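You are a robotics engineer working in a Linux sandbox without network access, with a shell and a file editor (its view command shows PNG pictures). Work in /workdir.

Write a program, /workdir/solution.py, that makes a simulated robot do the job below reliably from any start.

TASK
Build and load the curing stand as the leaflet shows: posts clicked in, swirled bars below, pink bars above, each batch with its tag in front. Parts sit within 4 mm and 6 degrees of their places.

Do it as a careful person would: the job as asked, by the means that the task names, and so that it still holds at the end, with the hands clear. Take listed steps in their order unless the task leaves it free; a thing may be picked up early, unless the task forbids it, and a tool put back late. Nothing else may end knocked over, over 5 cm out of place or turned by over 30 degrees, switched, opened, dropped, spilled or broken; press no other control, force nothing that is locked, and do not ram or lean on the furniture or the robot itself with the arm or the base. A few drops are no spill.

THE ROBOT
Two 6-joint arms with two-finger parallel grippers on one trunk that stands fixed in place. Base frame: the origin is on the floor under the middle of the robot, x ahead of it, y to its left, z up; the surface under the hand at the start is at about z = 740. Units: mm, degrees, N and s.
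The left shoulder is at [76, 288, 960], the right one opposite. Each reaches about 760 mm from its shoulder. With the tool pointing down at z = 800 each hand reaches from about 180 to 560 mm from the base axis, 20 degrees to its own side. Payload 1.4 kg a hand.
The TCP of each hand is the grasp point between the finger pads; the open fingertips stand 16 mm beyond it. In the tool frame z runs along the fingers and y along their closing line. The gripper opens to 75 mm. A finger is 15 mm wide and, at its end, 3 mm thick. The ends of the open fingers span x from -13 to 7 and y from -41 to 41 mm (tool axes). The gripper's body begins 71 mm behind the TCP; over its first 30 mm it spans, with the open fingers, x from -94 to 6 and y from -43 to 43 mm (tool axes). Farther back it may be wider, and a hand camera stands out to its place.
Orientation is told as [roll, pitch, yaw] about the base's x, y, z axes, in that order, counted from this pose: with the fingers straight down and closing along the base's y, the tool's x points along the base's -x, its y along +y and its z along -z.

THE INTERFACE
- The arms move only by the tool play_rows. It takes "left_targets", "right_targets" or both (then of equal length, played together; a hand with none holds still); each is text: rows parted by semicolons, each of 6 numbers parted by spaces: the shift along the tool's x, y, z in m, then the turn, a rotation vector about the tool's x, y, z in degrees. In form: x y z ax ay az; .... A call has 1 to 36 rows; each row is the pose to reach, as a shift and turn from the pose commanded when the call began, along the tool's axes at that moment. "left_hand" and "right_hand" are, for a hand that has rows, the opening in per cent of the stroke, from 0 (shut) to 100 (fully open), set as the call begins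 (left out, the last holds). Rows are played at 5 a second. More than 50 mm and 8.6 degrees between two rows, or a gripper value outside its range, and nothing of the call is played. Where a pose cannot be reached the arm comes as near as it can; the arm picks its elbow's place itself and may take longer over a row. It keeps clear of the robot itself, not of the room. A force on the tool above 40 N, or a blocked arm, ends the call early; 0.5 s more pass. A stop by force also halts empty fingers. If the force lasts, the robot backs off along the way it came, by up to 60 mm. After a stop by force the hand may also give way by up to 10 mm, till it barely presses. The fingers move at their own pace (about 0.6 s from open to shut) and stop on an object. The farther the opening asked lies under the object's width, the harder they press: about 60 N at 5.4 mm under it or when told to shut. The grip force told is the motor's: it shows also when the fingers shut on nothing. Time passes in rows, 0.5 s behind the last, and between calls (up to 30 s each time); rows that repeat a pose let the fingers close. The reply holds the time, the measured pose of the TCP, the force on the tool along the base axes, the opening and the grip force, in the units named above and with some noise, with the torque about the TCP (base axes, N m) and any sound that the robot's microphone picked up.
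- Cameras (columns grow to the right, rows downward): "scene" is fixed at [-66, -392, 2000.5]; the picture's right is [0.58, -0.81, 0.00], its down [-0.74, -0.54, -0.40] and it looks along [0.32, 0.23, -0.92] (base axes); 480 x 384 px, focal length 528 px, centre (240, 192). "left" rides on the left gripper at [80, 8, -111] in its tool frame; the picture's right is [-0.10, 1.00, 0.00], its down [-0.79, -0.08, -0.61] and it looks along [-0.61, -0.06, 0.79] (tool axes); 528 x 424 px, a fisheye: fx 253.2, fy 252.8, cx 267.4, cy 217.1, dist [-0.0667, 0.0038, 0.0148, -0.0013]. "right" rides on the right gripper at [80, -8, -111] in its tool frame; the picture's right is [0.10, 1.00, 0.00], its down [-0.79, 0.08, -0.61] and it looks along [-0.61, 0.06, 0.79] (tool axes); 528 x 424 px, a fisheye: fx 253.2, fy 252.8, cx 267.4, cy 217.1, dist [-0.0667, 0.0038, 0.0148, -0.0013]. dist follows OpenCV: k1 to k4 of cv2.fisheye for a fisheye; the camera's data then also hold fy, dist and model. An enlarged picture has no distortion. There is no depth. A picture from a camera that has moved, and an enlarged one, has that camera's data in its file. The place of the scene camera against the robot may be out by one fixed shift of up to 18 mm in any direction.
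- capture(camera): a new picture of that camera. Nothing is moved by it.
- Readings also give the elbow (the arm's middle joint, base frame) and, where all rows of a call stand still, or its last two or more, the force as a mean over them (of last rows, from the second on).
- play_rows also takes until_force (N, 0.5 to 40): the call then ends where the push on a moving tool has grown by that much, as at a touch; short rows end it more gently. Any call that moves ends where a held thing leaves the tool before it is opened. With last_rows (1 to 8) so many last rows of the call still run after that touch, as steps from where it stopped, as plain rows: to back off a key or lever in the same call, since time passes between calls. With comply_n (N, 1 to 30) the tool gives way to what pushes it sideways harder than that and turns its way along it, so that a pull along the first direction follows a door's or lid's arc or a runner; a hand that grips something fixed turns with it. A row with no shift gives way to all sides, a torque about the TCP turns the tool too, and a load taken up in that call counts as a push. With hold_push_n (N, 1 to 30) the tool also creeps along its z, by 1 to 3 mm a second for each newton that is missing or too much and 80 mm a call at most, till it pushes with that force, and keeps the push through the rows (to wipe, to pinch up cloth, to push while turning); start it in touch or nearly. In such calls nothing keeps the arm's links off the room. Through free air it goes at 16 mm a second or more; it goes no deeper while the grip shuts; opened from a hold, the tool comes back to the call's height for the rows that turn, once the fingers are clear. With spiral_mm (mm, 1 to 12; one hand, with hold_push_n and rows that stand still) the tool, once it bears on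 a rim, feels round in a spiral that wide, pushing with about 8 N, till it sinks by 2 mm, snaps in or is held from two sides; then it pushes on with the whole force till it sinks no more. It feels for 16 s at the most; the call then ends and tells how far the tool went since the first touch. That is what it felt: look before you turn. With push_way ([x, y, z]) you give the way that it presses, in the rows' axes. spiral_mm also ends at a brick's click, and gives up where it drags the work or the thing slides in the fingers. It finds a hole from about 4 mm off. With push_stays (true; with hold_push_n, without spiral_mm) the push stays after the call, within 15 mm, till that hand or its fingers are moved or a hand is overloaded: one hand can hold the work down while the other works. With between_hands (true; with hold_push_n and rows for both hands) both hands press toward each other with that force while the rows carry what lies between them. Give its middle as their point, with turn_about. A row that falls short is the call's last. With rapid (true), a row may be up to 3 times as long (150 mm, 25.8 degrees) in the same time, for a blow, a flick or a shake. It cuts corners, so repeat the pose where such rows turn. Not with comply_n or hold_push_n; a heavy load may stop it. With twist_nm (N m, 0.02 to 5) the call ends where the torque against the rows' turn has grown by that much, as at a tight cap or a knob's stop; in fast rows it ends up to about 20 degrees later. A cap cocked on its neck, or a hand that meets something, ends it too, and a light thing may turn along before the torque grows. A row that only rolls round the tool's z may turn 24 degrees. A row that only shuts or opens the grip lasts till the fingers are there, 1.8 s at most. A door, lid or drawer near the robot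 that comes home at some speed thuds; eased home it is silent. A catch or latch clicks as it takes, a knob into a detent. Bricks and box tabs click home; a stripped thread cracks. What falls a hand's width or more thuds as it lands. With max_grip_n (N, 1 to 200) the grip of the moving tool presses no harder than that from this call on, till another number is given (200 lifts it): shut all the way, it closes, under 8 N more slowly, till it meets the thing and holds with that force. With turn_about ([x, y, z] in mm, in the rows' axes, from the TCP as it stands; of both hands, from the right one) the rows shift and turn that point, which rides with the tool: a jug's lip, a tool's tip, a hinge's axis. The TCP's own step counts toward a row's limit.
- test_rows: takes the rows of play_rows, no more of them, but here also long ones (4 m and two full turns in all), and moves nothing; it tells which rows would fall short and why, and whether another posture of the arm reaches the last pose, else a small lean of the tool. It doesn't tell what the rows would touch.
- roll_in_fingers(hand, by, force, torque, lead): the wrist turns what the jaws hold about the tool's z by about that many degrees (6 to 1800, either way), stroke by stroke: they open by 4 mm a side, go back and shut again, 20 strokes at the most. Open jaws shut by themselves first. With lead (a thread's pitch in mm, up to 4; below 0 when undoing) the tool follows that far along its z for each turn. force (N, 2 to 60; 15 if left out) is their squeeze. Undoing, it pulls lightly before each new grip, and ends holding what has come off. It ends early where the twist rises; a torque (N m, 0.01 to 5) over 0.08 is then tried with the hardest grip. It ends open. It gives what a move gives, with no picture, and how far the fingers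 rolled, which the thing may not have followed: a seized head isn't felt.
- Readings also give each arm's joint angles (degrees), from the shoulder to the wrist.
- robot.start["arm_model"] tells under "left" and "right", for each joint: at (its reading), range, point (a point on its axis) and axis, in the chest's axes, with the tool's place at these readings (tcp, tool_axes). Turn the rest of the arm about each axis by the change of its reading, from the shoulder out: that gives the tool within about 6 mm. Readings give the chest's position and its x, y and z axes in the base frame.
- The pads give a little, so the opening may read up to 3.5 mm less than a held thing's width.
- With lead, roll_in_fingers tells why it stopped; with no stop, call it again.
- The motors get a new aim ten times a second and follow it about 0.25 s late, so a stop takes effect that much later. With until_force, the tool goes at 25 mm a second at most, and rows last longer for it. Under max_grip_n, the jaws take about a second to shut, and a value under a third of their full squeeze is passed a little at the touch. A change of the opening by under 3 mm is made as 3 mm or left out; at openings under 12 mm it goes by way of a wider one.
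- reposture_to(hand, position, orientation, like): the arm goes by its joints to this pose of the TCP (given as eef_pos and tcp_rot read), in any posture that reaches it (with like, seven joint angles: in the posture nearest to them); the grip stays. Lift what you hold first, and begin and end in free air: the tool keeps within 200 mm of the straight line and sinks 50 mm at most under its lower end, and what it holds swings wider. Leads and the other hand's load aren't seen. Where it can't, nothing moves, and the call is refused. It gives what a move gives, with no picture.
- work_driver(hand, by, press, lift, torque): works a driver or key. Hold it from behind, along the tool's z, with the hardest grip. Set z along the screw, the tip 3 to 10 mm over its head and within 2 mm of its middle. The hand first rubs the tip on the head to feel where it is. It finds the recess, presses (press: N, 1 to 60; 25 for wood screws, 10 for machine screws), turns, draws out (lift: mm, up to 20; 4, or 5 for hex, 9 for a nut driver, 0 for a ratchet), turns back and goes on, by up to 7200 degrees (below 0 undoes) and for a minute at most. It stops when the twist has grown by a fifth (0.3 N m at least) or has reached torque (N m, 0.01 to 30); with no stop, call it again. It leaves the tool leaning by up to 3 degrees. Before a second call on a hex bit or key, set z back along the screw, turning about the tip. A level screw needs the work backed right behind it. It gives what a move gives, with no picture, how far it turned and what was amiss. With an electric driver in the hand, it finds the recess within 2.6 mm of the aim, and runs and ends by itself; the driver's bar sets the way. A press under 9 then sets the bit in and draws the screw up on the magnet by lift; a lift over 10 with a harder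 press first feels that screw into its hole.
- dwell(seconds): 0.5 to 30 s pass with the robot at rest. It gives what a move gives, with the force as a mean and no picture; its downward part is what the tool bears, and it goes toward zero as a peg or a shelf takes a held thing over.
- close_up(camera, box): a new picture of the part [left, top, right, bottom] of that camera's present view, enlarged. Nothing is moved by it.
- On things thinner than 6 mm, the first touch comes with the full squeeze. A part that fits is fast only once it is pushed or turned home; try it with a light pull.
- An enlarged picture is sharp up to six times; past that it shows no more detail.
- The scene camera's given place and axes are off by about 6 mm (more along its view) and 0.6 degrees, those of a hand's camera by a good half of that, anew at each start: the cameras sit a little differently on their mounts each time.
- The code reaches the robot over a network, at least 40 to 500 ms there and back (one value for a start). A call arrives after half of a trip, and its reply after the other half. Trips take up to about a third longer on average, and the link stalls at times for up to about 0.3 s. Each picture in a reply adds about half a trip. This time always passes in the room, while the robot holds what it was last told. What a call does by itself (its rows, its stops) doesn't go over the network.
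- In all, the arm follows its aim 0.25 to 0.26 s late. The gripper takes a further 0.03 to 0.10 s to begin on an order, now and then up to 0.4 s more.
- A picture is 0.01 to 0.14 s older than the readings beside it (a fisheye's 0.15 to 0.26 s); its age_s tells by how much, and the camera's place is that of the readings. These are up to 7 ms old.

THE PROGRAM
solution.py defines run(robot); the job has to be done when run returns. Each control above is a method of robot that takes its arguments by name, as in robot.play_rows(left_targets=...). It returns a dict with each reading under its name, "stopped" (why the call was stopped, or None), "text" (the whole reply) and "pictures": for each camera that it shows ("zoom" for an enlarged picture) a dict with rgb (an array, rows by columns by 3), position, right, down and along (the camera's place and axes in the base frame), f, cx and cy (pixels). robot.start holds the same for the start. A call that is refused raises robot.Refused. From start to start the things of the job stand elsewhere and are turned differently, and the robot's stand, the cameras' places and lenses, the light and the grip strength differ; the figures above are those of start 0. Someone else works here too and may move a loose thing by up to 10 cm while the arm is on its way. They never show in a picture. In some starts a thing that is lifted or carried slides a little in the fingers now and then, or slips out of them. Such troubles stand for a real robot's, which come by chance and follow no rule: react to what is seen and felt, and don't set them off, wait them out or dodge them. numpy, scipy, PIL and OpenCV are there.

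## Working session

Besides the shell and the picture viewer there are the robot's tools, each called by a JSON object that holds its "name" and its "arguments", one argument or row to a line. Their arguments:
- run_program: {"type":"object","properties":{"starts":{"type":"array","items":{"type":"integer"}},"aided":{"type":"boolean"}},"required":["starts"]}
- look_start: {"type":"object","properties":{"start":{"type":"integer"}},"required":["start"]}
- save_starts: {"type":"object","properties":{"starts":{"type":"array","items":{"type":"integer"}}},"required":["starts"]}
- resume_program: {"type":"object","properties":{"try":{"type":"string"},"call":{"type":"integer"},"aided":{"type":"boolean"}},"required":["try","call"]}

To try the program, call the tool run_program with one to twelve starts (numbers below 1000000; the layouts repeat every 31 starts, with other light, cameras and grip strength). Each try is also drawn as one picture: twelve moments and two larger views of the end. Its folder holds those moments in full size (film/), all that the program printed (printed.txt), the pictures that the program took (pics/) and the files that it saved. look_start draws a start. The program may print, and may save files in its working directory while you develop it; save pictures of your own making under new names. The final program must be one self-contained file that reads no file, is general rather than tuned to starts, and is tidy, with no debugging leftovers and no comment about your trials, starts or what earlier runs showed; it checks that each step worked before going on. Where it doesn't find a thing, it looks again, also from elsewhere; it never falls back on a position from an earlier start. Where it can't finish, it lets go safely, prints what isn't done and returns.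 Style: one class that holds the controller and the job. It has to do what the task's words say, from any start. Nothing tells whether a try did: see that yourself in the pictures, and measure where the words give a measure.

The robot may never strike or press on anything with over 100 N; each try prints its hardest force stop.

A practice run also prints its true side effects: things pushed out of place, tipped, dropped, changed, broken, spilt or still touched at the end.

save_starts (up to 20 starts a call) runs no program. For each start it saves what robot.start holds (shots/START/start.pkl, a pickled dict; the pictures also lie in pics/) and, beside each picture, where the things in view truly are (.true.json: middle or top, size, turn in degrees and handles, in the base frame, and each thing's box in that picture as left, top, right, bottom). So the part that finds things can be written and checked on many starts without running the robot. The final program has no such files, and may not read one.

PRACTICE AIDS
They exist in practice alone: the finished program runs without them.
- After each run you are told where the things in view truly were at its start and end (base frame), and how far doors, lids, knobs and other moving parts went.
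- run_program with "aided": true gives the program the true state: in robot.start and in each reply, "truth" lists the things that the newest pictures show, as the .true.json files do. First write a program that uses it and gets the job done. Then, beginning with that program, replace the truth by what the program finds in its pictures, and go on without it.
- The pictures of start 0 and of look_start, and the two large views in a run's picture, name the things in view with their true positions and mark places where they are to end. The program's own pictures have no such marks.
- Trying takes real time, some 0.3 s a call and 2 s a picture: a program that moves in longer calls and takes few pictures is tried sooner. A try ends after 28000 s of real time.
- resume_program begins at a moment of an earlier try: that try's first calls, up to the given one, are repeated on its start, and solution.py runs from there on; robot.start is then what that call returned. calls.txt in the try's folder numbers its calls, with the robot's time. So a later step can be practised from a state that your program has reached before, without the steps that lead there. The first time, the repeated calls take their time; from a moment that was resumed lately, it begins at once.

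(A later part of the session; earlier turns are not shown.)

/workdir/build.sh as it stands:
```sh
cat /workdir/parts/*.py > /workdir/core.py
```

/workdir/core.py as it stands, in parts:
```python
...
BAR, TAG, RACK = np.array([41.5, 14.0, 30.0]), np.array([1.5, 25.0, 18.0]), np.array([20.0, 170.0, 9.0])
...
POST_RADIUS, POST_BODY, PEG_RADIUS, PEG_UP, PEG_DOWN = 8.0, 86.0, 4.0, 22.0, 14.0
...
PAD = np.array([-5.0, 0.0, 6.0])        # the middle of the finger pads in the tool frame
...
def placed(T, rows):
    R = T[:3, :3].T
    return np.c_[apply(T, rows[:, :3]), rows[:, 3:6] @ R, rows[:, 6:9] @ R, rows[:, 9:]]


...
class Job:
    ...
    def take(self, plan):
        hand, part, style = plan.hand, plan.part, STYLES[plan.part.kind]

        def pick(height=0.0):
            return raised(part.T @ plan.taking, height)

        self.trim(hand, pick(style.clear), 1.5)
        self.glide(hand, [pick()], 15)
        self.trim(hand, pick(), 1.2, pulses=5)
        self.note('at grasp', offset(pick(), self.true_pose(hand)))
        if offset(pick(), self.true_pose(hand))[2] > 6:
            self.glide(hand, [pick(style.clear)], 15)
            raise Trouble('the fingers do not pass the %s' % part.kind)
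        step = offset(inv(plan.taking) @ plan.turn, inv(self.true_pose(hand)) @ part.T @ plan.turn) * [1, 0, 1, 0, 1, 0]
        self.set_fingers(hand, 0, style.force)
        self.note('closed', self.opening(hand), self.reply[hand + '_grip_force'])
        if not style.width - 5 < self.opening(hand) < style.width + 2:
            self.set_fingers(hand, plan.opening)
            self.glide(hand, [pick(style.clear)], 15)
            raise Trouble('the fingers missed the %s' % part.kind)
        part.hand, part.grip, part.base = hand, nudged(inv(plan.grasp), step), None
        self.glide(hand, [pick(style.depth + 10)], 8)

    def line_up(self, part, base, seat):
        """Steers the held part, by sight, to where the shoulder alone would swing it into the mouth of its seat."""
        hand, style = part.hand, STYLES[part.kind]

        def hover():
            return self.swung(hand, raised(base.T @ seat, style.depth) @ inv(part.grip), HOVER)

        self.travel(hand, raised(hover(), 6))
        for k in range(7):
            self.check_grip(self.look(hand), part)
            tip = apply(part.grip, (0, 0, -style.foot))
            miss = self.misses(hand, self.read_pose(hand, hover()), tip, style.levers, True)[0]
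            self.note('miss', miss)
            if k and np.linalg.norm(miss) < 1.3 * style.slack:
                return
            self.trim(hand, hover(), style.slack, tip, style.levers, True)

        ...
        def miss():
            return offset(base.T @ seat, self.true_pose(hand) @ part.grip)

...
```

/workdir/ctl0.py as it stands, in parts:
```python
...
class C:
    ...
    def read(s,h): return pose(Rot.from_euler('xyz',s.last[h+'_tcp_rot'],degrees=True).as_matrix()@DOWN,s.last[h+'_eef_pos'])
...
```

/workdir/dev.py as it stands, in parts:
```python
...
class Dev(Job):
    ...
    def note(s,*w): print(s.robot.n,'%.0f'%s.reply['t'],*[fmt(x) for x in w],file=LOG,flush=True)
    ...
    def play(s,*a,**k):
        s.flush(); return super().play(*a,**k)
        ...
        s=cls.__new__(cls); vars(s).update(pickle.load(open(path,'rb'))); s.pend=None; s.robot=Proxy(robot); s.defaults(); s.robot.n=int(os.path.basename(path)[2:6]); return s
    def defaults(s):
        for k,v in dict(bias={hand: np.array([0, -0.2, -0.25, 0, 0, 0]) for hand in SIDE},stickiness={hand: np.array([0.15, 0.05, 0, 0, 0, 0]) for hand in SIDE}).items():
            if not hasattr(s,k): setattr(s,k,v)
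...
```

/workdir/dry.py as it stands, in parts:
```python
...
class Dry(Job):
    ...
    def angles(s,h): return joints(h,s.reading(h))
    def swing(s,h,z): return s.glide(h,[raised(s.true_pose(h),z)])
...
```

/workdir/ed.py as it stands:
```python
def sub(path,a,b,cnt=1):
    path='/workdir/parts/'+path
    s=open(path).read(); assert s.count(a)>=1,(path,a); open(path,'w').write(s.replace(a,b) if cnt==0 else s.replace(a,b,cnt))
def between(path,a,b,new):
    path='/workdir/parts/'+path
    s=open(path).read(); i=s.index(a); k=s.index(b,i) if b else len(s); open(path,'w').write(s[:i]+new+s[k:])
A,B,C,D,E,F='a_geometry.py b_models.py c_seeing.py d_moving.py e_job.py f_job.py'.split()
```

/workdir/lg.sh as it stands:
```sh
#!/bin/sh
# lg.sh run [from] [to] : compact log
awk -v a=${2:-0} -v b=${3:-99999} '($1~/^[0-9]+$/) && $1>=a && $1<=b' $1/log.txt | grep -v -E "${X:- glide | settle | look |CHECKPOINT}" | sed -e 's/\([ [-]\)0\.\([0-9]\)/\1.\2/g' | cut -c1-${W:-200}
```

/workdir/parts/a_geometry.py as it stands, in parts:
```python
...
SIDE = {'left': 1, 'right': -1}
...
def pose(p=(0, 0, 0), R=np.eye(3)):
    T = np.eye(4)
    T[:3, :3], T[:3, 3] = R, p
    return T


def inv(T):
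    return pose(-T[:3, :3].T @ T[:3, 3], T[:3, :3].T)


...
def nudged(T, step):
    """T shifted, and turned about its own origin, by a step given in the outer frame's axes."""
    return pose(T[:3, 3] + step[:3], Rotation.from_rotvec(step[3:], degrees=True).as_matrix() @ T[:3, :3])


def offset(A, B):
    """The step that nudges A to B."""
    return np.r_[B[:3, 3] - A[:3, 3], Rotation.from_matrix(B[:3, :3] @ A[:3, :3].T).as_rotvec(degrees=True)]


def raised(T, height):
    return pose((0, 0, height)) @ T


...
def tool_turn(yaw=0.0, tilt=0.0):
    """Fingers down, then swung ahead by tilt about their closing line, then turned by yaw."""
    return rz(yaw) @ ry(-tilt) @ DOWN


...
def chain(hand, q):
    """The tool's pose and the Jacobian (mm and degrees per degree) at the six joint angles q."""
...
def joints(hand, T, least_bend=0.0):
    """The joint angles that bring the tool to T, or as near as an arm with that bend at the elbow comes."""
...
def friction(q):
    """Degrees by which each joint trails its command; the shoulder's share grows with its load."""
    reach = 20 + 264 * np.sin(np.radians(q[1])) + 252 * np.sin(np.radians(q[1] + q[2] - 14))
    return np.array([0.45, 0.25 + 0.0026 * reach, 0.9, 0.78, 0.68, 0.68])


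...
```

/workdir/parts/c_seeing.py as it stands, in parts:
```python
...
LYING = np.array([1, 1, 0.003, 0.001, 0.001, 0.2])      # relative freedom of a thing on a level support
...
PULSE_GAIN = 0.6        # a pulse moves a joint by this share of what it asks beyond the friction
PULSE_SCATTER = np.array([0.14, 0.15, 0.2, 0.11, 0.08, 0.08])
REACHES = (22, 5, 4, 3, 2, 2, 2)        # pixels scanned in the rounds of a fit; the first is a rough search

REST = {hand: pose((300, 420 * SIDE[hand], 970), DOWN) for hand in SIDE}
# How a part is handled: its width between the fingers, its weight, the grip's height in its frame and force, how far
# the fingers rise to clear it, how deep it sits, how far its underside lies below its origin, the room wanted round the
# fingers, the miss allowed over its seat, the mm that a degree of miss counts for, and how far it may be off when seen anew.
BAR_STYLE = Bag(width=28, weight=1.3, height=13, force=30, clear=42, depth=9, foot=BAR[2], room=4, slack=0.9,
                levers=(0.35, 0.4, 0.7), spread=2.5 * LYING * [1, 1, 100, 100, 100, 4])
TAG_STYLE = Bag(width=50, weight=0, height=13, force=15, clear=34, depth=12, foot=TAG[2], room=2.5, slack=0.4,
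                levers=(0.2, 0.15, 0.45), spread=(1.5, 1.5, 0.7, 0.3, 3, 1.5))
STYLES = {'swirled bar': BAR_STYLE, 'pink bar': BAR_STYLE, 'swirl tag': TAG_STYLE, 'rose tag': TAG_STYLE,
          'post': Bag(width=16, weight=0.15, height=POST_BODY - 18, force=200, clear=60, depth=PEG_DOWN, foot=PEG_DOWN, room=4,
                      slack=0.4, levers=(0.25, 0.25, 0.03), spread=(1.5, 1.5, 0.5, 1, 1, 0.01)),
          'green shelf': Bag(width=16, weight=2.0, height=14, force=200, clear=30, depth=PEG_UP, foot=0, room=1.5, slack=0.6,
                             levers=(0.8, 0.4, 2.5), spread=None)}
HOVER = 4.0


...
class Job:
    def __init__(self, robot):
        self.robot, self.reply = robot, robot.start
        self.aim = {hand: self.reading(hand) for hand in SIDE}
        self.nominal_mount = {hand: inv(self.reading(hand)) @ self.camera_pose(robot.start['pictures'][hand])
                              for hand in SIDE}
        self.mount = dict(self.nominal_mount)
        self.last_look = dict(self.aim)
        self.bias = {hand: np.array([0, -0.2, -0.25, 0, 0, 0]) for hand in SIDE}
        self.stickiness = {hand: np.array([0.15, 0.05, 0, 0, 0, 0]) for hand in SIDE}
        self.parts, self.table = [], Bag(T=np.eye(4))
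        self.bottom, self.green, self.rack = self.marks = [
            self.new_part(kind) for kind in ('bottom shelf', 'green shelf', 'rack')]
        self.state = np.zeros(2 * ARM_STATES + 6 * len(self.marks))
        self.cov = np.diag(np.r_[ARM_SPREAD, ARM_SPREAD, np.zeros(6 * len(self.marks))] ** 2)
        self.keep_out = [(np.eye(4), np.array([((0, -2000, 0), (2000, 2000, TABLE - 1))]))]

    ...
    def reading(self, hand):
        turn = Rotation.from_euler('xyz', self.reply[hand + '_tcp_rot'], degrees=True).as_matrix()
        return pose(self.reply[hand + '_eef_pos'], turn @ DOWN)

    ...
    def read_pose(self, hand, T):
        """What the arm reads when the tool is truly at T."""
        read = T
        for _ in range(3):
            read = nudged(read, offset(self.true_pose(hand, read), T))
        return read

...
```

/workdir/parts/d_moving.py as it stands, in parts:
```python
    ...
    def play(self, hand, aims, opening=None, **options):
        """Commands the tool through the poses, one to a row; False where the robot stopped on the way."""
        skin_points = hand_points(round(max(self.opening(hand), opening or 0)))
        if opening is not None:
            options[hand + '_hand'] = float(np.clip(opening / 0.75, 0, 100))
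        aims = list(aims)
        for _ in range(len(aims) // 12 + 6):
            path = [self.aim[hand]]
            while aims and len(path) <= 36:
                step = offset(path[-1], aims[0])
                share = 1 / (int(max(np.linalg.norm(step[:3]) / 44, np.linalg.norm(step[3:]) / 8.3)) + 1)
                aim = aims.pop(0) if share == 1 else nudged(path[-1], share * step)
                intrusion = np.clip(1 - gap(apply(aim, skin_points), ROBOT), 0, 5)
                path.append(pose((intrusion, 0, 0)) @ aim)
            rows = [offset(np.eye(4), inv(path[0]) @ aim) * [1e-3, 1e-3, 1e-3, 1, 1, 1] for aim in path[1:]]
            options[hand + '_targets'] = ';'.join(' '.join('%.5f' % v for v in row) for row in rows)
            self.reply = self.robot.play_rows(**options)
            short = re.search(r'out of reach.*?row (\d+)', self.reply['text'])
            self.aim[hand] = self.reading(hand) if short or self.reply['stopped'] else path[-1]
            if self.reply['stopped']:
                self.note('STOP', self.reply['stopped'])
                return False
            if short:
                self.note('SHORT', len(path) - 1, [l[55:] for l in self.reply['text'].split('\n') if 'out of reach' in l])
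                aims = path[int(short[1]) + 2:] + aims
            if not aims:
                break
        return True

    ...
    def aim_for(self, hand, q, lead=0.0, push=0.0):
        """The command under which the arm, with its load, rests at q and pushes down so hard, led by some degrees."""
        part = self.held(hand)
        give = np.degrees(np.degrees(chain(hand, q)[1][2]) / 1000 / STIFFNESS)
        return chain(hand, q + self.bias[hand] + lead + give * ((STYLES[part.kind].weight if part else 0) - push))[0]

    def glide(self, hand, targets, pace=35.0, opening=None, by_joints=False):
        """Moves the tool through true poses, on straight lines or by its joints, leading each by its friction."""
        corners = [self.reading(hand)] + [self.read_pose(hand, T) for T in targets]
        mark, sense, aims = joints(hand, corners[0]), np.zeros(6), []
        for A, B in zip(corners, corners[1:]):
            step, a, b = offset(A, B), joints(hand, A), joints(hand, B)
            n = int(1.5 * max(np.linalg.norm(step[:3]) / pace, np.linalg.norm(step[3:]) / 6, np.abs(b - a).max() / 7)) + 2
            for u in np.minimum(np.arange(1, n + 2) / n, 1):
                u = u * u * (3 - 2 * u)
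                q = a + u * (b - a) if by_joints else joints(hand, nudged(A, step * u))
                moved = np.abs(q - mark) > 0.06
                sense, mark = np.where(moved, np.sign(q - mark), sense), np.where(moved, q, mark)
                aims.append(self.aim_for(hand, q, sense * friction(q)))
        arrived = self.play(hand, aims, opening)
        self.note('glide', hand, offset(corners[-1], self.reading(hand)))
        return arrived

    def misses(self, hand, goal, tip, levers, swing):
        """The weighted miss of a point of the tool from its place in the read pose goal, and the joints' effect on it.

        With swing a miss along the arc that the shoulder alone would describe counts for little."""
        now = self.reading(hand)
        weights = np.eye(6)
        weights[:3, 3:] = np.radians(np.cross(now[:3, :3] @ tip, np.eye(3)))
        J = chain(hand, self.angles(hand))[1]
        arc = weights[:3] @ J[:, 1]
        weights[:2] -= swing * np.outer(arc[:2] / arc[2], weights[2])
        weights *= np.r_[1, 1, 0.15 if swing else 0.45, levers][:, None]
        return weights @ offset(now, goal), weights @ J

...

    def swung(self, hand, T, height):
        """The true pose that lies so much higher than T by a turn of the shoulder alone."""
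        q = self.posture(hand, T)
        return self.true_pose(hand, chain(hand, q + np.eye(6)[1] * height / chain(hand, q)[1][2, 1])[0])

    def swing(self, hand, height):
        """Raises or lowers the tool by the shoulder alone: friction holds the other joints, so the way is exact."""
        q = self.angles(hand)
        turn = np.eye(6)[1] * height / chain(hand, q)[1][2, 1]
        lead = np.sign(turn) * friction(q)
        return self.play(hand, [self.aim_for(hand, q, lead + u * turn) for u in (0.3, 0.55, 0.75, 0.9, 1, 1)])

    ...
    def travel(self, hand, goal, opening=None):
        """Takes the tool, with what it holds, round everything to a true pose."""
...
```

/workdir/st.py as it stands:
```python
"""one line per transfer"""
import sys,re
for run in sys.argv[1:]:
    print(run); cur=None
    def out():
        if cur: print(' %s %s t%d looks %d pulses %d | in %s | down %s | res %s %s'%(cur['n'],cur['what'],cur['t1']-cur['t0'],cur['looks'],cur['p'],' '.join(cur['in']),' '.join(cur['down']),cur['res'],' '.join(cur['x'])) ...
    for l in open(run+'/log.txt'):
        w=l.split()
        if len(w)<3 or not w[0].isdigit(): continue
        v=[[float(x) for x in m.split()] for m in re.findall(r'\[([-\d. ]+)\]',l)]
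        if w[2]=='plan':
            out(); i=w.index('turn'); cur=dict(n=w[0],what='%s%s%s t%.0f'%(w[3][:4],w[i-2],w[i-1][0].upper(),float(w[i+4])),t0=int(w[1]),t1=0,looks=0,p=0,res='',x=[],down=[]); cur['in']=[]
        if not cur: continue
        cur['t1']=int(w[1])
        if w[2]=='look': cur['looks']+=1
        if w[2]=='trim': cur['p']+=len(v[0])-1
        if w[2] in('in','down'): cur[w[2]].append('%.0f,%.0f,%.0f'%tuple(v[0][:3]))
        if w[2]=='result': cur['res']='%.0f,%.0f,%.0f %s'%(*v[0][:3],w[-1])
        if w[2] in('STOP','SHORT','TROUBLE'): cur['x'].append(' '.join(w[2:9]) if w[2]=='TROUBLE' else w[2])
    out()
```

```bash
cd /workdir
python - <<'EOF'
from ed import *
sub(C,'''        self.bias = {hand: np.array([0, -0.2, -0.25, 0, 0, 0]) for hand in SIDE}
''','''        self.aim_doubt = {hand: LOST_AIM for hand in SIDE}
''')
between(C,'PULSE_SCATTER','REACHES =','''LOST_AIM = np.diag(np.array([3, 3, 3, 0.7, 0.7, 0.7]) ** 2)     # doubt about the commanded pose at the start or after a stop
''')
sub(D,'''            self.aim[hand] = self.reading(hand) if short or self.reply['stopped'] else path[-1]
''','''            way = np.linalg.norm(offset(path[0], path[-1]) * [1, 1, 1, 3, 3, 3])
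            self.aim[hand], self.aim_doubt[hand] = path[-1], self.aim_doubt[hand] + LOST_AIM * (0.002 + way / 4000)
            if short or self.reply['stopped']:
                self.aim[hand], self.aim_doubt[hand] = self.reading(hand), 4 * LOST_AIM
''')
sub(D,"q + self.bias[hand] + lead","q + lead")
sub(D,'''    def glide(self, hand, targets,''','''    def correct_aim(self, hand, lack, scatter):
        """Learns where the commanded pose truly is from the degrees by which joints fell short of their places."""
        H, P = np.linalg.inv(chain(hand, self.angles(hand))[1]), self.aim_doubt[hand]
        gain = P @ H.T @ np.linalg.inv(H @ P @ H.T + np.diag(scatter ** 2))
        self.aim[hand], self.aim_doubt[hand] = nudged(self.aim[hand], -gain @ lack), P - gain @ H @ P

    def glide(self, hand, targets,''')
sub(D,'''        self.note('glide', hand, offset(corners[-1], self.reading(hand)))
''','''        self.note('glide', hand, offset(corners[-1], self.reading(hand)), 'q', q, q - self.angles(hand), sense)
        if arrived and by_joints:
            self.correct_aim(hand, q - self.angles(hand), np.where(sense, 0.2, 0.8))
''')
between(D,'    def misses(','    def swung','''    def misses(self, hand, goal, tip, swing):
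        """The miss of a point of the tool from its place in the read pose goal, and the joints' effect on it.

        With swing the sideways miss is taken from the arc that the shoulder alone would describe."""
        now, J, rows = self.reading(hand), chain(hand, self.angles(hand))[1], np.eye(6)
        rows[:3, 3:] = np.radians(np.cross(now[:3, :3] @ tip, np.eye(3)))
        arc = rows[:3] @ J[:, 1]
        rows[:2] -= swing * np.outer(arc[:2] / arc[2], rows[2])
        return rows @ offset(now, goal), rows @ J

    def trim(self, hand, T, slack, tip=PAD, swing=False, pulses=14):
        """Nudges the joints with short pulses, after which friction holds them, until the tool is at a true pose.

        All joints make the rough steps; the light ones of the wrist make the fine ones."""
        goal, trace = self.read_pose(hand, T), []
        for _ in range(pulses):
            (miss, J), q = self.misses(hand, goal, tip, swing), self.angles(hand)
            share = np.abs(miss) / slack
            trace.append('%.1f%s' % (share.max(), 'xyzrpw'[share.argmax()]))
            if share.max() < 1:
                break
            if share[2:5].max() > 1 or np.abs(miss[:2]).max() > 2.2:
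                J = J / [[1.5], [1.5], [2], [0.5], [0.5], [0.5]]
                step = np.linalg.solve(J.T @ J + 0.3 * np.eye(6), J.T @ (miss / [1.5, 1.5, 2, 0.5, 0.5, 0.5]))
                step[np.abs(step) < 0.15] = 0
                trace[-1] += '*'
            else:
                step = np.r_[0, 0, 0, np.linalg.solve(J[[0, 1, 5], 3:], (miss * (share > 0.6))[[0, 1, 5]])]
                step[np.abs(step) < 0.3 * np.abs(step).max()] = 0
            step = step / max(np.abs(step).max() / 1.5, 1)
            pulse = np.sign(step) * (friction(q) + self.stickiness[hand]) + step / PULSE_GAIN
            if not self.play(hand, [self.aim_for(hand, q, pulse)] * 2 + [self.aim_for(hand, q + step)]):
                break
            lack = (q + step - self.angles(hand)) / PULSE_GAIN
            self.pulsed(hand, q, step, pulse)
            self.correct_aim(hand, lack, np.where(step, 0.3 + 0.5 * np.abs(step), 1.5))
            self.stickiness[hand] = np.clip(self.stickiness[hand] + 0.25 * np.clip(lack * np.sign(step), -0.4, 0.4), -0.4, 0.6)
        self.note('trim', hand, ' '.join(trace), offset(goal, self.reading(hand)), 'st', self.stickiness[hand])

    def pulsed(self, *a):
        pass

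''')
between(C,'# How a part is handled','HOVER','''# How a part is handled: its width between the fingers, its weight, the grip's height in its frame and force, how far
# the fingers rise to clear it, how deep it sits, how far its underside lies below its origin, the room wanted round the
# fingers, the miss allowed over its seat, and how far it may be off when seen anew.
BAR_STYLE = Bag(width=28, weight=1.3, height=13, force=30, clear=42, depth=9, foot=BAR[2], room=4,
                slack=np.array([0.9, 0.7, 2.5, 1.5, 1.2, 0.6]), spread=2.5 * LYING * [1, 1, 100, 100, 100, 4])
TAG_STYLE = Bag(width=50, weight=0, height=13, force=15, clear=34, depth=12, foot=TAG[2], room=2.5,
                slack=np.array([0.3, 0.4, 2.5, 1.5, 1.5, 0.5]), spread=(1.5, 1.5, 0.7, 0.3, 3, 1.5))
STYLES = {'swirled bar': BAR_STYLE, 'pink bar': BAR_STYLE, 'swirl tag': TAG_STYLE, 'rose tag': TAG_STYLE,
          'post': Bag(width=16, weight=0.15, height=POST_BODY - 18, force=200, clear=60, depth=PEG_DOWN, foot=PEG_DOWN, room=4,
                      slack=np.array([0.3, 0.3, 2.5, 1.2, 1.2, 4]), spread=(1.5, 1.5, 0.5, 1, 1, 0.01)),
          'green shelf': Bag(width=16, weight=2.0, height=14, force=200, clear=30, depth=PEG_UP, foot=0, room=1.5,
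                             slack=np.array([0.45, 0.45, 2.5, 0.6, 1.2, 0.2]), spread=None)}
GRASP_SLACK = np.array([1.0, 1.0, 2.0, 1.5, 1.5, 1.2])
''')
sub(F,"pick(style.clear), 1.5)","pick(style.clear), 1.5 * GRASP_SLACK)")
sub(F,"pick(), 1.2, pulses=5)","pick(), GRASP_SLACK, pulses=5)")
sub(F,"tip, style.levers, True)[0]","tip, True)[0]")
sub(F,"np.linalg.norm(miss) < 1.3 * style.slack","(np.abs(miss) < 1.4 * style.slack).all()")
sub(F,"tip, style.levers, True)","tip, True)")
sub(D,"lead = np.sign(turn) * friction(q)","lead = 1.2 * np.sign(turn) * friction(q)")
s=open('dev.py').read()
s=s.replace("bias={hand: np.array([0, -0.2, -0.25, 0, 0, 0]) for hand in SIDE}","aim_doubt={hand: 4*LOST_AIM for hand in SIDE}")
s=s.replace("    def defaults(s):","""    def pulsed(s,h,q,step,pulse): s.note('  pulse',step,s.angles(h)-q)
    def defaults(s):""")
open('dev.py','w').write(s)
EOF
sh build.sh; sed -i 's/X:- glide | settle | look |CHECKPOINT/X:- glide | pulse | look |CHECKPOINT/' lg.sh
cat > exp1.py <<'EOF'
from dev import *
def experiment(robot):
    j=Dev(robot); rng=np.random.default_rng(0); open('text.txt','w').write(robot.start['text'])
    for h in SIDE: j.travel(h,REST[h])
    open('text.txt','a').write('\n\n'+j.reply['text'])
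    for h in SIDE:
      for q3 in (100,60,50,42,36):
        s=SIDE[h]; P=[pose((60+r*.72,s*(300-r*.69),860),tool_turn(0,20)) for r in range(300,620,2)]
        T=min(P,key=lambda T:abs(joints(h,T)[2]-q3))
        j.travel(h,raised(pose((-60,60*s,0))@T,40)); j.travel(h,raised(T,6)); j.note('POSTURE',joints(h,T))
        for k in range(4):
            j.trim(h,nudged(T,rng.normal(size=6)*[1,1,1,.3,.3,.3]),STYLES['post'].slack,np.array([-25,0,75.]),True)
        a=j.reading(h); q=j.angles(h); j.swing(h,-10); j.note('SWING',offset(a,j.reading(h)),j.angles(h)-q)
EOF
cat > solution.py <<'EOF'
import sys
sys.path.insert(0,'/workdir')
from exp1 import *
def run(robot):
    experiment(robot)
EOF
```

```text
(no output)
```

{"name": "run_program", "arguments": {
  "starts": [1]
}}

```text
start 1: the program ran to its end; ended at 543 s after 340 calls; force stops 0; side effects: none; picture: runs/027_start1/film.png
truly, at the start (base frame, mm): bottom slatted shelf middle [462.0, 35.0, 748.0], turned -91.0 degrees; green-ended shelf middle [297.0, 43.0, 748.0], turned -89.0 degrees; swirled soap bar middle [253.0, 281.0, 770.0], turned -87.0 degrees; swirled soap bar middle [304.0, 302.0, 770.0], turned -84.0 degrees; swirled soap bar middle [357.0, 305.0, 770.0], turned -94.0 degrees; swirled soap bar middle [441.0, 302.0, 770.0], turned -87.0 degrees; swirled soap bar middle [513.0, 286.0, 770.0], turned -93.0 degrees; swirled soap bar middle [575.0, 265.0, 770.0], turned -69.0 degrees; batch tag middle [580.0, 168.0, 764.0], turned -89.0 degrees; rose clay soap bar middle [254.0, -215.0, 770.0], turned -79.0 degrees; rose clay soap bar middle [320.0, -257.0, 770.0], turned -110.0 degrees; rose clay soap bar middle [379.0, -214.0, 770.0], turned -92.0 degrees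; rose clay soap bar middle [435.0, -237.0, 770.0], turned -80.0 degrees; rose clay soap bar middle [511.0, -218.0, 770.0], turned -85.0 degrees; rose clay soap bar middle [585.0, -241.0, 770.0], turned -98.0 degrees; batch tag middle [585.0, -102.0, 764.0], turned -89.0 degrees
truly, at the end (base frame, mm): bottom slatted shelf middle [462.0, 35.0, 748.0], turned -91.0 degrees; green-ended shelf middle [297.0, 43.0, 748.0], turned -89.0 degrees; swirled soap bar middle [253.0, 281.0, 770.0], turned -87.0 degrees; swirled soap bar middle [304.0, 302.0, 770.0], turned -84.0 degrees; swirled soap bar middle [357.0, 305.0, 770.0], turned -94.0 degrees; swirled soap bar middle [441.0, 302.0, 770.0], turned -87.0 degrees; swirled soap bar middle [513.0, 286.0, 770.0], turned -93.0 degrees; swirled soap bar middle [575.0, 265.0, 770.0], turned -69.0 degrees; batch tag middle [580.0, 168.0, 764.0], turned -89.0 degrees; rose clay soap bar middle [254.0, -215.0, 770.0], turned -79.0 degrees; rose clay soap bar middle [320.0, -257.0, 770.0], turned -110.0 degrees; rose clay soap bar middle [379.0, -214.0, 770.0], turned -92.0 degrees; rose clay soap bar middle [435.0, -237.0, 770.0], turned -80.0 degrees; rose clay soap bar middle [511.0, -218.0, 770.0], turned -85.0 degrees; rose clay soap bar middle [585.0, -241.0, 770.0], turned -98.0 degrees; batch tag middle [585.0, -102.0, 764.0], turned -89.0 degrees
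```

```bash
cd /workdir && tail -22 runs/027_start1/text.txt | cut -c1-220 | grep -v "^left" | tail -14; X=' pulse | look ' W=200 ./lg.sh runs/027_start1 | sed -e 's/ \[[^]]*\] st .*//' -e 's/ q \[[^]]*\]//' -e 's/ \[[-1. 0]*\]$//'| cut -d' ' -f3-
```

```text
chest axes: [[1.0, 0.0004, 0.0], [-0.0004, 1.0, 0.0], [0.0, 0.0, 1.0]]

t: 8.5
right_eef_pos: [298.9, -420.4, 969.5]
right_tcp_rot: [0.1, 0.0, 0.2]
right_wrist_force: [6.1, -1.3, 3.1]
right_wrist_torque: [-0.06, 0.08, -0.09]
right_opening: 75.0
right_grip_force: 0.1
right_joint angles: [-23.1, 7.7, 0.0, 98.7, 73.6, 89.9, -23.2]
right_elbow: [111.1, -322.0, 1222.0]
right joints allow a turn about the tool's z of: [150.0, -90.0]
chest position: [-0.1, 0.0, 959.9]
chest axes: [[1.0, 0.0, 0.0], [0.0, 1.0, 0.0], [0.0, 0.0, 1.0]]
glide left [1.20 .50 -1.30 -.20 -.10 -.00] [-.09 -.29 -.00 .20 .20 .09]
glide right [-1.10 -.40 -.50 .10 .00 .20] [.19 .21 -.30 .10 -.10 -.29]
glide left [-2.60 .30 -.50 .66 .30 .04] [.53 -.18 .18 -.71 -.39 -.51]
glide left [-.20 1.10 -2.10 -.09 .30 -.13] [-.27 -.11 -.29 .36 .39 .29]
POSTURE [-45.4 26.0 99.8 39.9 14.1 43.6]
trim left 5.6y* 3.4x 1.1x 2.0x 1.4x* .9z
trim left 5.9x 2.8y 2.3x 2.9y 1.5y 1.3x .7r
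trim left 11.0x* 5.9x 2.5y 3.5x 3.1x 1.4x 3.9x 2.9x 2.3x 1.8y 1.7x .7x
trim left 8.1y* 3.5y 3.2y 2.6y 5.3x 3.7x 5.8x 1.0y .8x
SWING [-2.50 2.60 -12.7 1.33 1.29 -.02] [.00 1.80 .10 -.10 -.10 .00]
glide left [-1.08 1.46 -3.0 .28 -.00 -.20] [-.04 .05 -.81 .54 -.09 .16]
glide left [-.78 -.34 -3.5 .28 .50 .00] [.07 -.77 .57 -.43 .20 -.05]
POSTURE [-45.0 50.0 59.8 55.7 14.0 43.3]
trim left 9.9x* 7.1y 6.8y 2.0x 3.1x 1.0z
trim left 8.3x* 1.2x 3.9x 3.4x 5.7y .9y
trim left 2.6x* 3.7x .2x
trim left 4.4x 2.8x 1.9x 2.9x 1.9x 4.3x 3.0x 2.7y 1.4y 4.2y 4.4y 4.3x 2.3y 1.4x*
SWING [-1.80 2.40 -14.7 1.12 1.21 .08] [.10 1.70 .10 -.20 .00 .00]
glide left [-.70 -1.00 .80 .09 .10 -.17] [.21 -.17 .45 -.42 -.11 -.09]
glide left [1.40 2.50 -.40 .38 .20 .14] [-.29 -.30 .44 -.48 -.11 .21]
POSTURE [-45.0 55.2 50.2 60.1 14.0 43.2]
trim left 9.9y* 2.0y 4.4y 1.0x
trim left 10.3x* 11.0x* 4.1x 2.5x 3.6x 3.0y 4.8x* 2.6x 2.0y 3.1x 1.3x 2.1y 1.2y 1.6y
trim left 5.1y 3.4y 3.2x 3.5x 2.0x 1.6x 1.7x 1.4x 6.1x 5.9y 2.6x* 3.9x* 5.5x* 3.5y
trim left 7.3y 1.5y* 1.7x 8.8y* 1.4x 1.3x 1.4x 1.4x 1.1x 1.9y 6.4y* 1.2x 2.1y 1.7x
SWING [-1.40 1.50 -9.6 .75 .80 .07] [.00 1.00 .30 -.20 .00 .00]
glide left [.10 -.70 -.10 .19 -.20 -.03] [.13 -.15 .23 -.12 -.31 -.02]
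glide left [.50 2.80 -1.30 .19 .30 .17] [-.27 .07 -.30 -.01 .19 .19]
POSTURE [-45.0 59.2 42.7 63.6 14.0 43.2]
trim left 14.8y* 9.9x* 7.2x 2.9y 3.5x 1.9y 2.8y 4.8y* 5.6x* 4.0y 4.1x 3.1x 4.1x* 4.5y*
trim left 8.2y* 7.2x 5.2y 1.5z* 3.9y 1.0y
trim left 4.3x .9x
trim left 4.0x* 6.2y* 8.2y* 6.3y .7z
SWING [-3.6 3.1 -18.0 1.32 1.40 -.04] [.00 1.40 1.30 -.70 .00 .00]
glide left [1.18 .74 -.60 .09 -.10 -.37] [-.15 -.03 -.04 .22 -.02 .47]
glide left [-3.5 .94 -3.4 .28 .40 .20] [.14 .71 -2.21 .87 -.02 -.32]
POSTURE [-45.0 62.2 37.1 66.3 14.0 43.2]
trim left 15.8x* 6.6x 3.1x* 3.9y* 2.8y 1.1x 1.0y
trim left 2.1x 3.3x 2.2x 1.3x* 4.9y* 10.7y* 11.9x* 6.1y* 5.5x 1.7y 2.2y* .8z
trim left 7.3x 2.8y* 2.6y* 5.3y* 14.6y* 9.2x* 3.2x 8.8y* 6.4x 3.2y 1.3y 4.7x 7.0x 3.3x
trim left 6.6x* 6.6x 1.4y 2.3y* 6.3x 1.2y 1.9z* 3.9y* 6.4y 3.5x* 1.2x 6.6x 1.8x 2.7x
SWING [-3.2 2.50 -14.3 1.13 1.10 .01] [.00 1.00 1.10 -.50 -.10 .00]
glide left [-.70 -.60 -.50 -.30 -.40 .10] [-.19 .41 -.60 .40 .40 .09]
glide right [-1.00 .40 -2.40 -.09 .40 -.13] [-.13 -.48 -.02 -.01 -.11 .31]
glide right [1.90 -2.30 -.40 -.28 .20 -.00] [.37 -.21 .31 -.34 .01 -.49]
POSTURE [45.4 26.0 99.8 39.9 -14.1 -43.6]
trim right 14.0y* 6.7y 3.8x 1.9x 2.5y 3.1y 1.0z* .5z
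trim right 6.4x 2.3x .9x
trim right 6.4y 2.8x 3.0y 2.5y 2.9x 3.2y 2.1y 2.3y 2.3y 2.0y 1.2y 1.2y 1.0y
trim right 9.5x* 7.8y* 5.4y 1.8x 1.8x 1.8y 3.2x 3.1x 1.8y 2.1y 1.6x 2.0y 1.6x 4.0x
SWING [-2.10 -1.50 -9.5 -1.04 1.10 .04] [.00 1.40 .10 -.10 .00 .00]
glide right [-.68 1.34 .50 .19 .10 -.03] [-.06 -.05 .19 -.16 -.21 .14]
glide right [.52 -.46 .30 -.00 .30 .20] [.13 -.17 .47 -.43 -.20 -.25]
POSTURE [45.0 50.0 59.8 55.7 -14.0 -43.3]
trim right 6.8x* 5.2y* 4.2x 3.7x 1.5y .7x
trim right 2.8x .9y
trim right 1.1x 1.0x
trim right 3.7x 2.1x 1.9x* .8y
SWING [-3.0 -2.30 -15.9 -1.32 1.31 .04] [.10 1.90 .10 -.10 .00 .00]
glide right [.70 -.30 -.20 -.19 .10 .03] [.09 -.27 .35 -.32 .01 -.11]
glide right [-1.40 1.00 -1.60 .19 -.00 -.13] [-.21 .30 -.96 .72 .01 .39]
POSTURE [45.0 55.2 50.2 60.1 -14.0 -43.2]
trim right 11.6x* 4.8x 5.9y 2.5x 1.1x 1.8y 1.7z* 1.1z* .6y
trim right 2.4y 2.3y 3.1x .8p
trim right 5.3x .7p
trim right 6.0y* 1.7y 3.2y 2.4x 2.4x 1.9y 1.5x 5.8x 5.8x 3.9x 3.4x 2.8x 1.4x .5y
SWING [-2.50 -2.40 -13.7 -1.13 1.10 -.00] [.00 1.40 .40 -.10 .10 .00]
glide right [.60 -.70 .90 -.09 .40 .07] [.17 -.25 .63 -.62 -.19 -.18]
glide right [-.70 -.10 -.60 -.28 .10 -.30] [-.13 -.23 .30 -.31 .21 .31]
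POSTURE [45.0 59.2 42.7 63.6 -14.0 -43.2]
trim right 11.3x* 5.0x 1.0y
trim right 5.3x 2.7y 1.0y
trim right 3.1y 5.9x* 11.3y* 7.0x 3.2y 3.7x* 8.9y* 8.3y* 5.4x* 6.4y* 7.3x 4.1y 3.4x 5.4x*
trim right 16.2y* 4.2x* 3.7x 2.7x 1.2z* 1.9y 3.0x 3.6y 3.3y 3.1y 1.4y 1.6y 3.4y* 8.8y*
SWING [-2.20 -2.10 -14.5 -1.13 1.10 -.01] [.00 1.60 .20 -.10 .00 .00]
glide right [1.38 .76 -1.30 .19 -.20 -.13] [.05 -.23 -.04 .42 .02 .13]
glide right [.08 .16 -1.10 .00 -.00 .10] [-.04 .01 -.31 .37 .02 -.08]
POSTURE [45.0 62.2 37.1 66.3 -14.0 -43.2]
trim right 3.7x* 6.6y* .7x
trim right 4.1x 4.6y 3.9x* 4.7x* 2.3x .9y
trim right 7.9y* 4.7y 2.8y* 2.8y* 2.8x* 6.2y* 8.1x* 3.2x* 9.5y* 7.6y* 2.8y* 3.3y* 2.4x 1.2x
trim right 3.3x* 3.6x* 1.8y* 1.2y 2.5y 2.5y 3.1y 3.8x 3.5y 1.1x 2.5x 2.2x 1.7y 1.9y
SWING [-2.40 -1.80 -13.4 -1.03 1.10 .02] [.00 1.30 .20 -.10 .00 .00]
```

```bash
cd /workdir && cat > an3.py <<'EOF'
import re,sys,numpy as np
np.set_printoptions(precision=2,suppress=True,linewidth=200)
S=[];q3=0
for l in open(sys.argv[1]+'/log.txt'):
    v=[np.array(m.split(),float) for m in re.findall(r'\[([-\d. ]+)\]',l)]
    if 'POSTURE' in l: q3=v[0][2]
    if ' pulse ' in l: S.append(np.r_[q3,v[0],v[1]])
S=np.array(S); fine=(S[:,1:4]==0).all(1)
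for lo,hi in ((55,200),(45,55),(0,45)):
    F=S[fine&(S[:,0]>lo)&(S[:,0]<hi)]; print(lo,len(F),'rms miss',np.sqrt(((F[:,7:]-F[:,1:7])**2).mean(0)),'mean',(F[:,7:]-F[:,1:7]).mean(0))
F=S[fine&(S[:,0]>55)]
for r in F[:45]: print(r[4:7],r[7:])
EOF
python an3.py runs/027_start1 | sed -e 's/\([ [-]\)0\.\([0-9]\)/\1.\2/g' -e 's/  */ /g'
```

```text
55 86 rms miss [.04 .03 .04 .18 .07 .04] mean [-0. 0. 0. .01 -.01 0. ]
45 56 rms miss [.03 .06 .21 .22 .07 .04] mean [-0. -.01 .03 -.03 -0. 0. ]
0 73 rms miss [.05 .13 .37 .22 .1 .02] mean [-.01 .01 .04 .01 0. 0. ]
[.27 0. 0. ] [ .1 0. 0. .3 -.1 0. ]
[-.05 .06 0. ] [0. 0. .1 0. 0. 0. ]
[ 0. -.2 0. ] [ 0. 0. -.1 0. -.3 0. ]
[-.25 .35 0. ] [ 0. .1 0. -.4 .4 0. ]
[.16 .09 0. ] [0. 0. 0. 0. 0. 0.]
[ .16 -.05 0. ] [0. 0. 0. .3 0. 0. ]
[-.21 0. 0. ] [ 0. 0. 0. -.1 0. 0. ]
[-.12 0. 0. ] [-.1 0. 0. 0. 0. .1]
[-.06 .07 0. ] [ 0. 0. 0. 0. 0. -.1]
[-.46 0. 0. ] [-.1 0. 0. -.5 .1 0. ]
[.06 .16 0. ] [0. 0. 0. .3 .1 0. ]
[-.17 .18 0. ] [0. 0. 0. 0. 0. 0.]
[-.18 .12 0. ] [ .1 0. 0. -.1 0. 0. ]
[-.12 0. 0. ] [ 0. 0. 0. -.4 0. 0. ]
[ .25 -.12 0. ] [ .1 0. 0. .1 -.1 -.1]
[ .14 -.15 0. ] [ 0. -.1 0. 0. -.1 0. ]
[ .11 -.12 0. ] [-.1 0. 0. .1 -.1 .1]
[0. .17 0. ] [0. 0. 0. 0. .2 0. ]
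[ .08 -.09 0. ] [0. .1 0. .1 0. 0. ]
[-.24 0. 0. ] [0. 0. 0. 0. 0. 0.]
[-.21 0. 0. ] [0. 0. 0. 0. 0. 0.]
[-.21 0. 0. ] [ 0. 0. 0. -.6 0. 0. ]
[.43 0. 0. ] [0. 0. 0. .7 0. 0. ]
[-.31 0. 0. ] [ .1 0. 0. -.7 0. 0. ]
[.43 0. 0. ] [-.1 0. 0. .4 0. 0. ]
[-.04 -.05 0. ] [0. 0. 0. 0. 0. 0.]
[.2 .43 0. ] [0. 0. .1 .7 .5 0. ]
[-.51 0. 0. ] [-.1 0. -.1 -.4 0. 0. ]
[-.15 0. 0. ] [0. 0. 0. 0. 0. 0.]
[-.15 .15 0. ] [ 0. 0. 0. -.1 .1 0. ]
[-.06 .06 0. ] [ 0. 0. 0. -.3 .1 0. ]
[.3 0. 0. ] [ .1 0. 0. 0. -.1 -.1]
[ .21 -.1 0. ] [0. 0. .1 .5 0. 0. ]
[-.39 0. 0. ] [-.1 0. 0. -.3 0. .1]
[ 0. -.32 0. ] [ 0. 0. 0. 0. -.3 0. ]
[-.21 .22 0. ] [ 0. 0. 0. 0. .2 -.1]
[-.18 .08 0. ] [0. 0. 0. 0. 0. 0.]
[-.09 .09 0. ] [ 0. 0. -.1 -.3 .1 0. ]
[.23 0. 0. ] [0. 0. 0. .3 0. .1]
[-.09 .09 0. ] [ 0. 0. 0. -.3 .1 -.1]
[ .24 -.17 0. ] [ 0. 0. .1 .5 -.1 0. ]
[-.24 0. 0. ] [ 0. 0. -.1 0. 0. 0. ]
[-.2 0. 0. ] [ 0. 0. .1 -.2 0. 0. ]
[-.05 -.07 0. ] [ 0. 0. 0. -.4 -.1 0. ]
[.33 0. 0. ] [ 0. 0. -.1 .1 0. 0. ]
```

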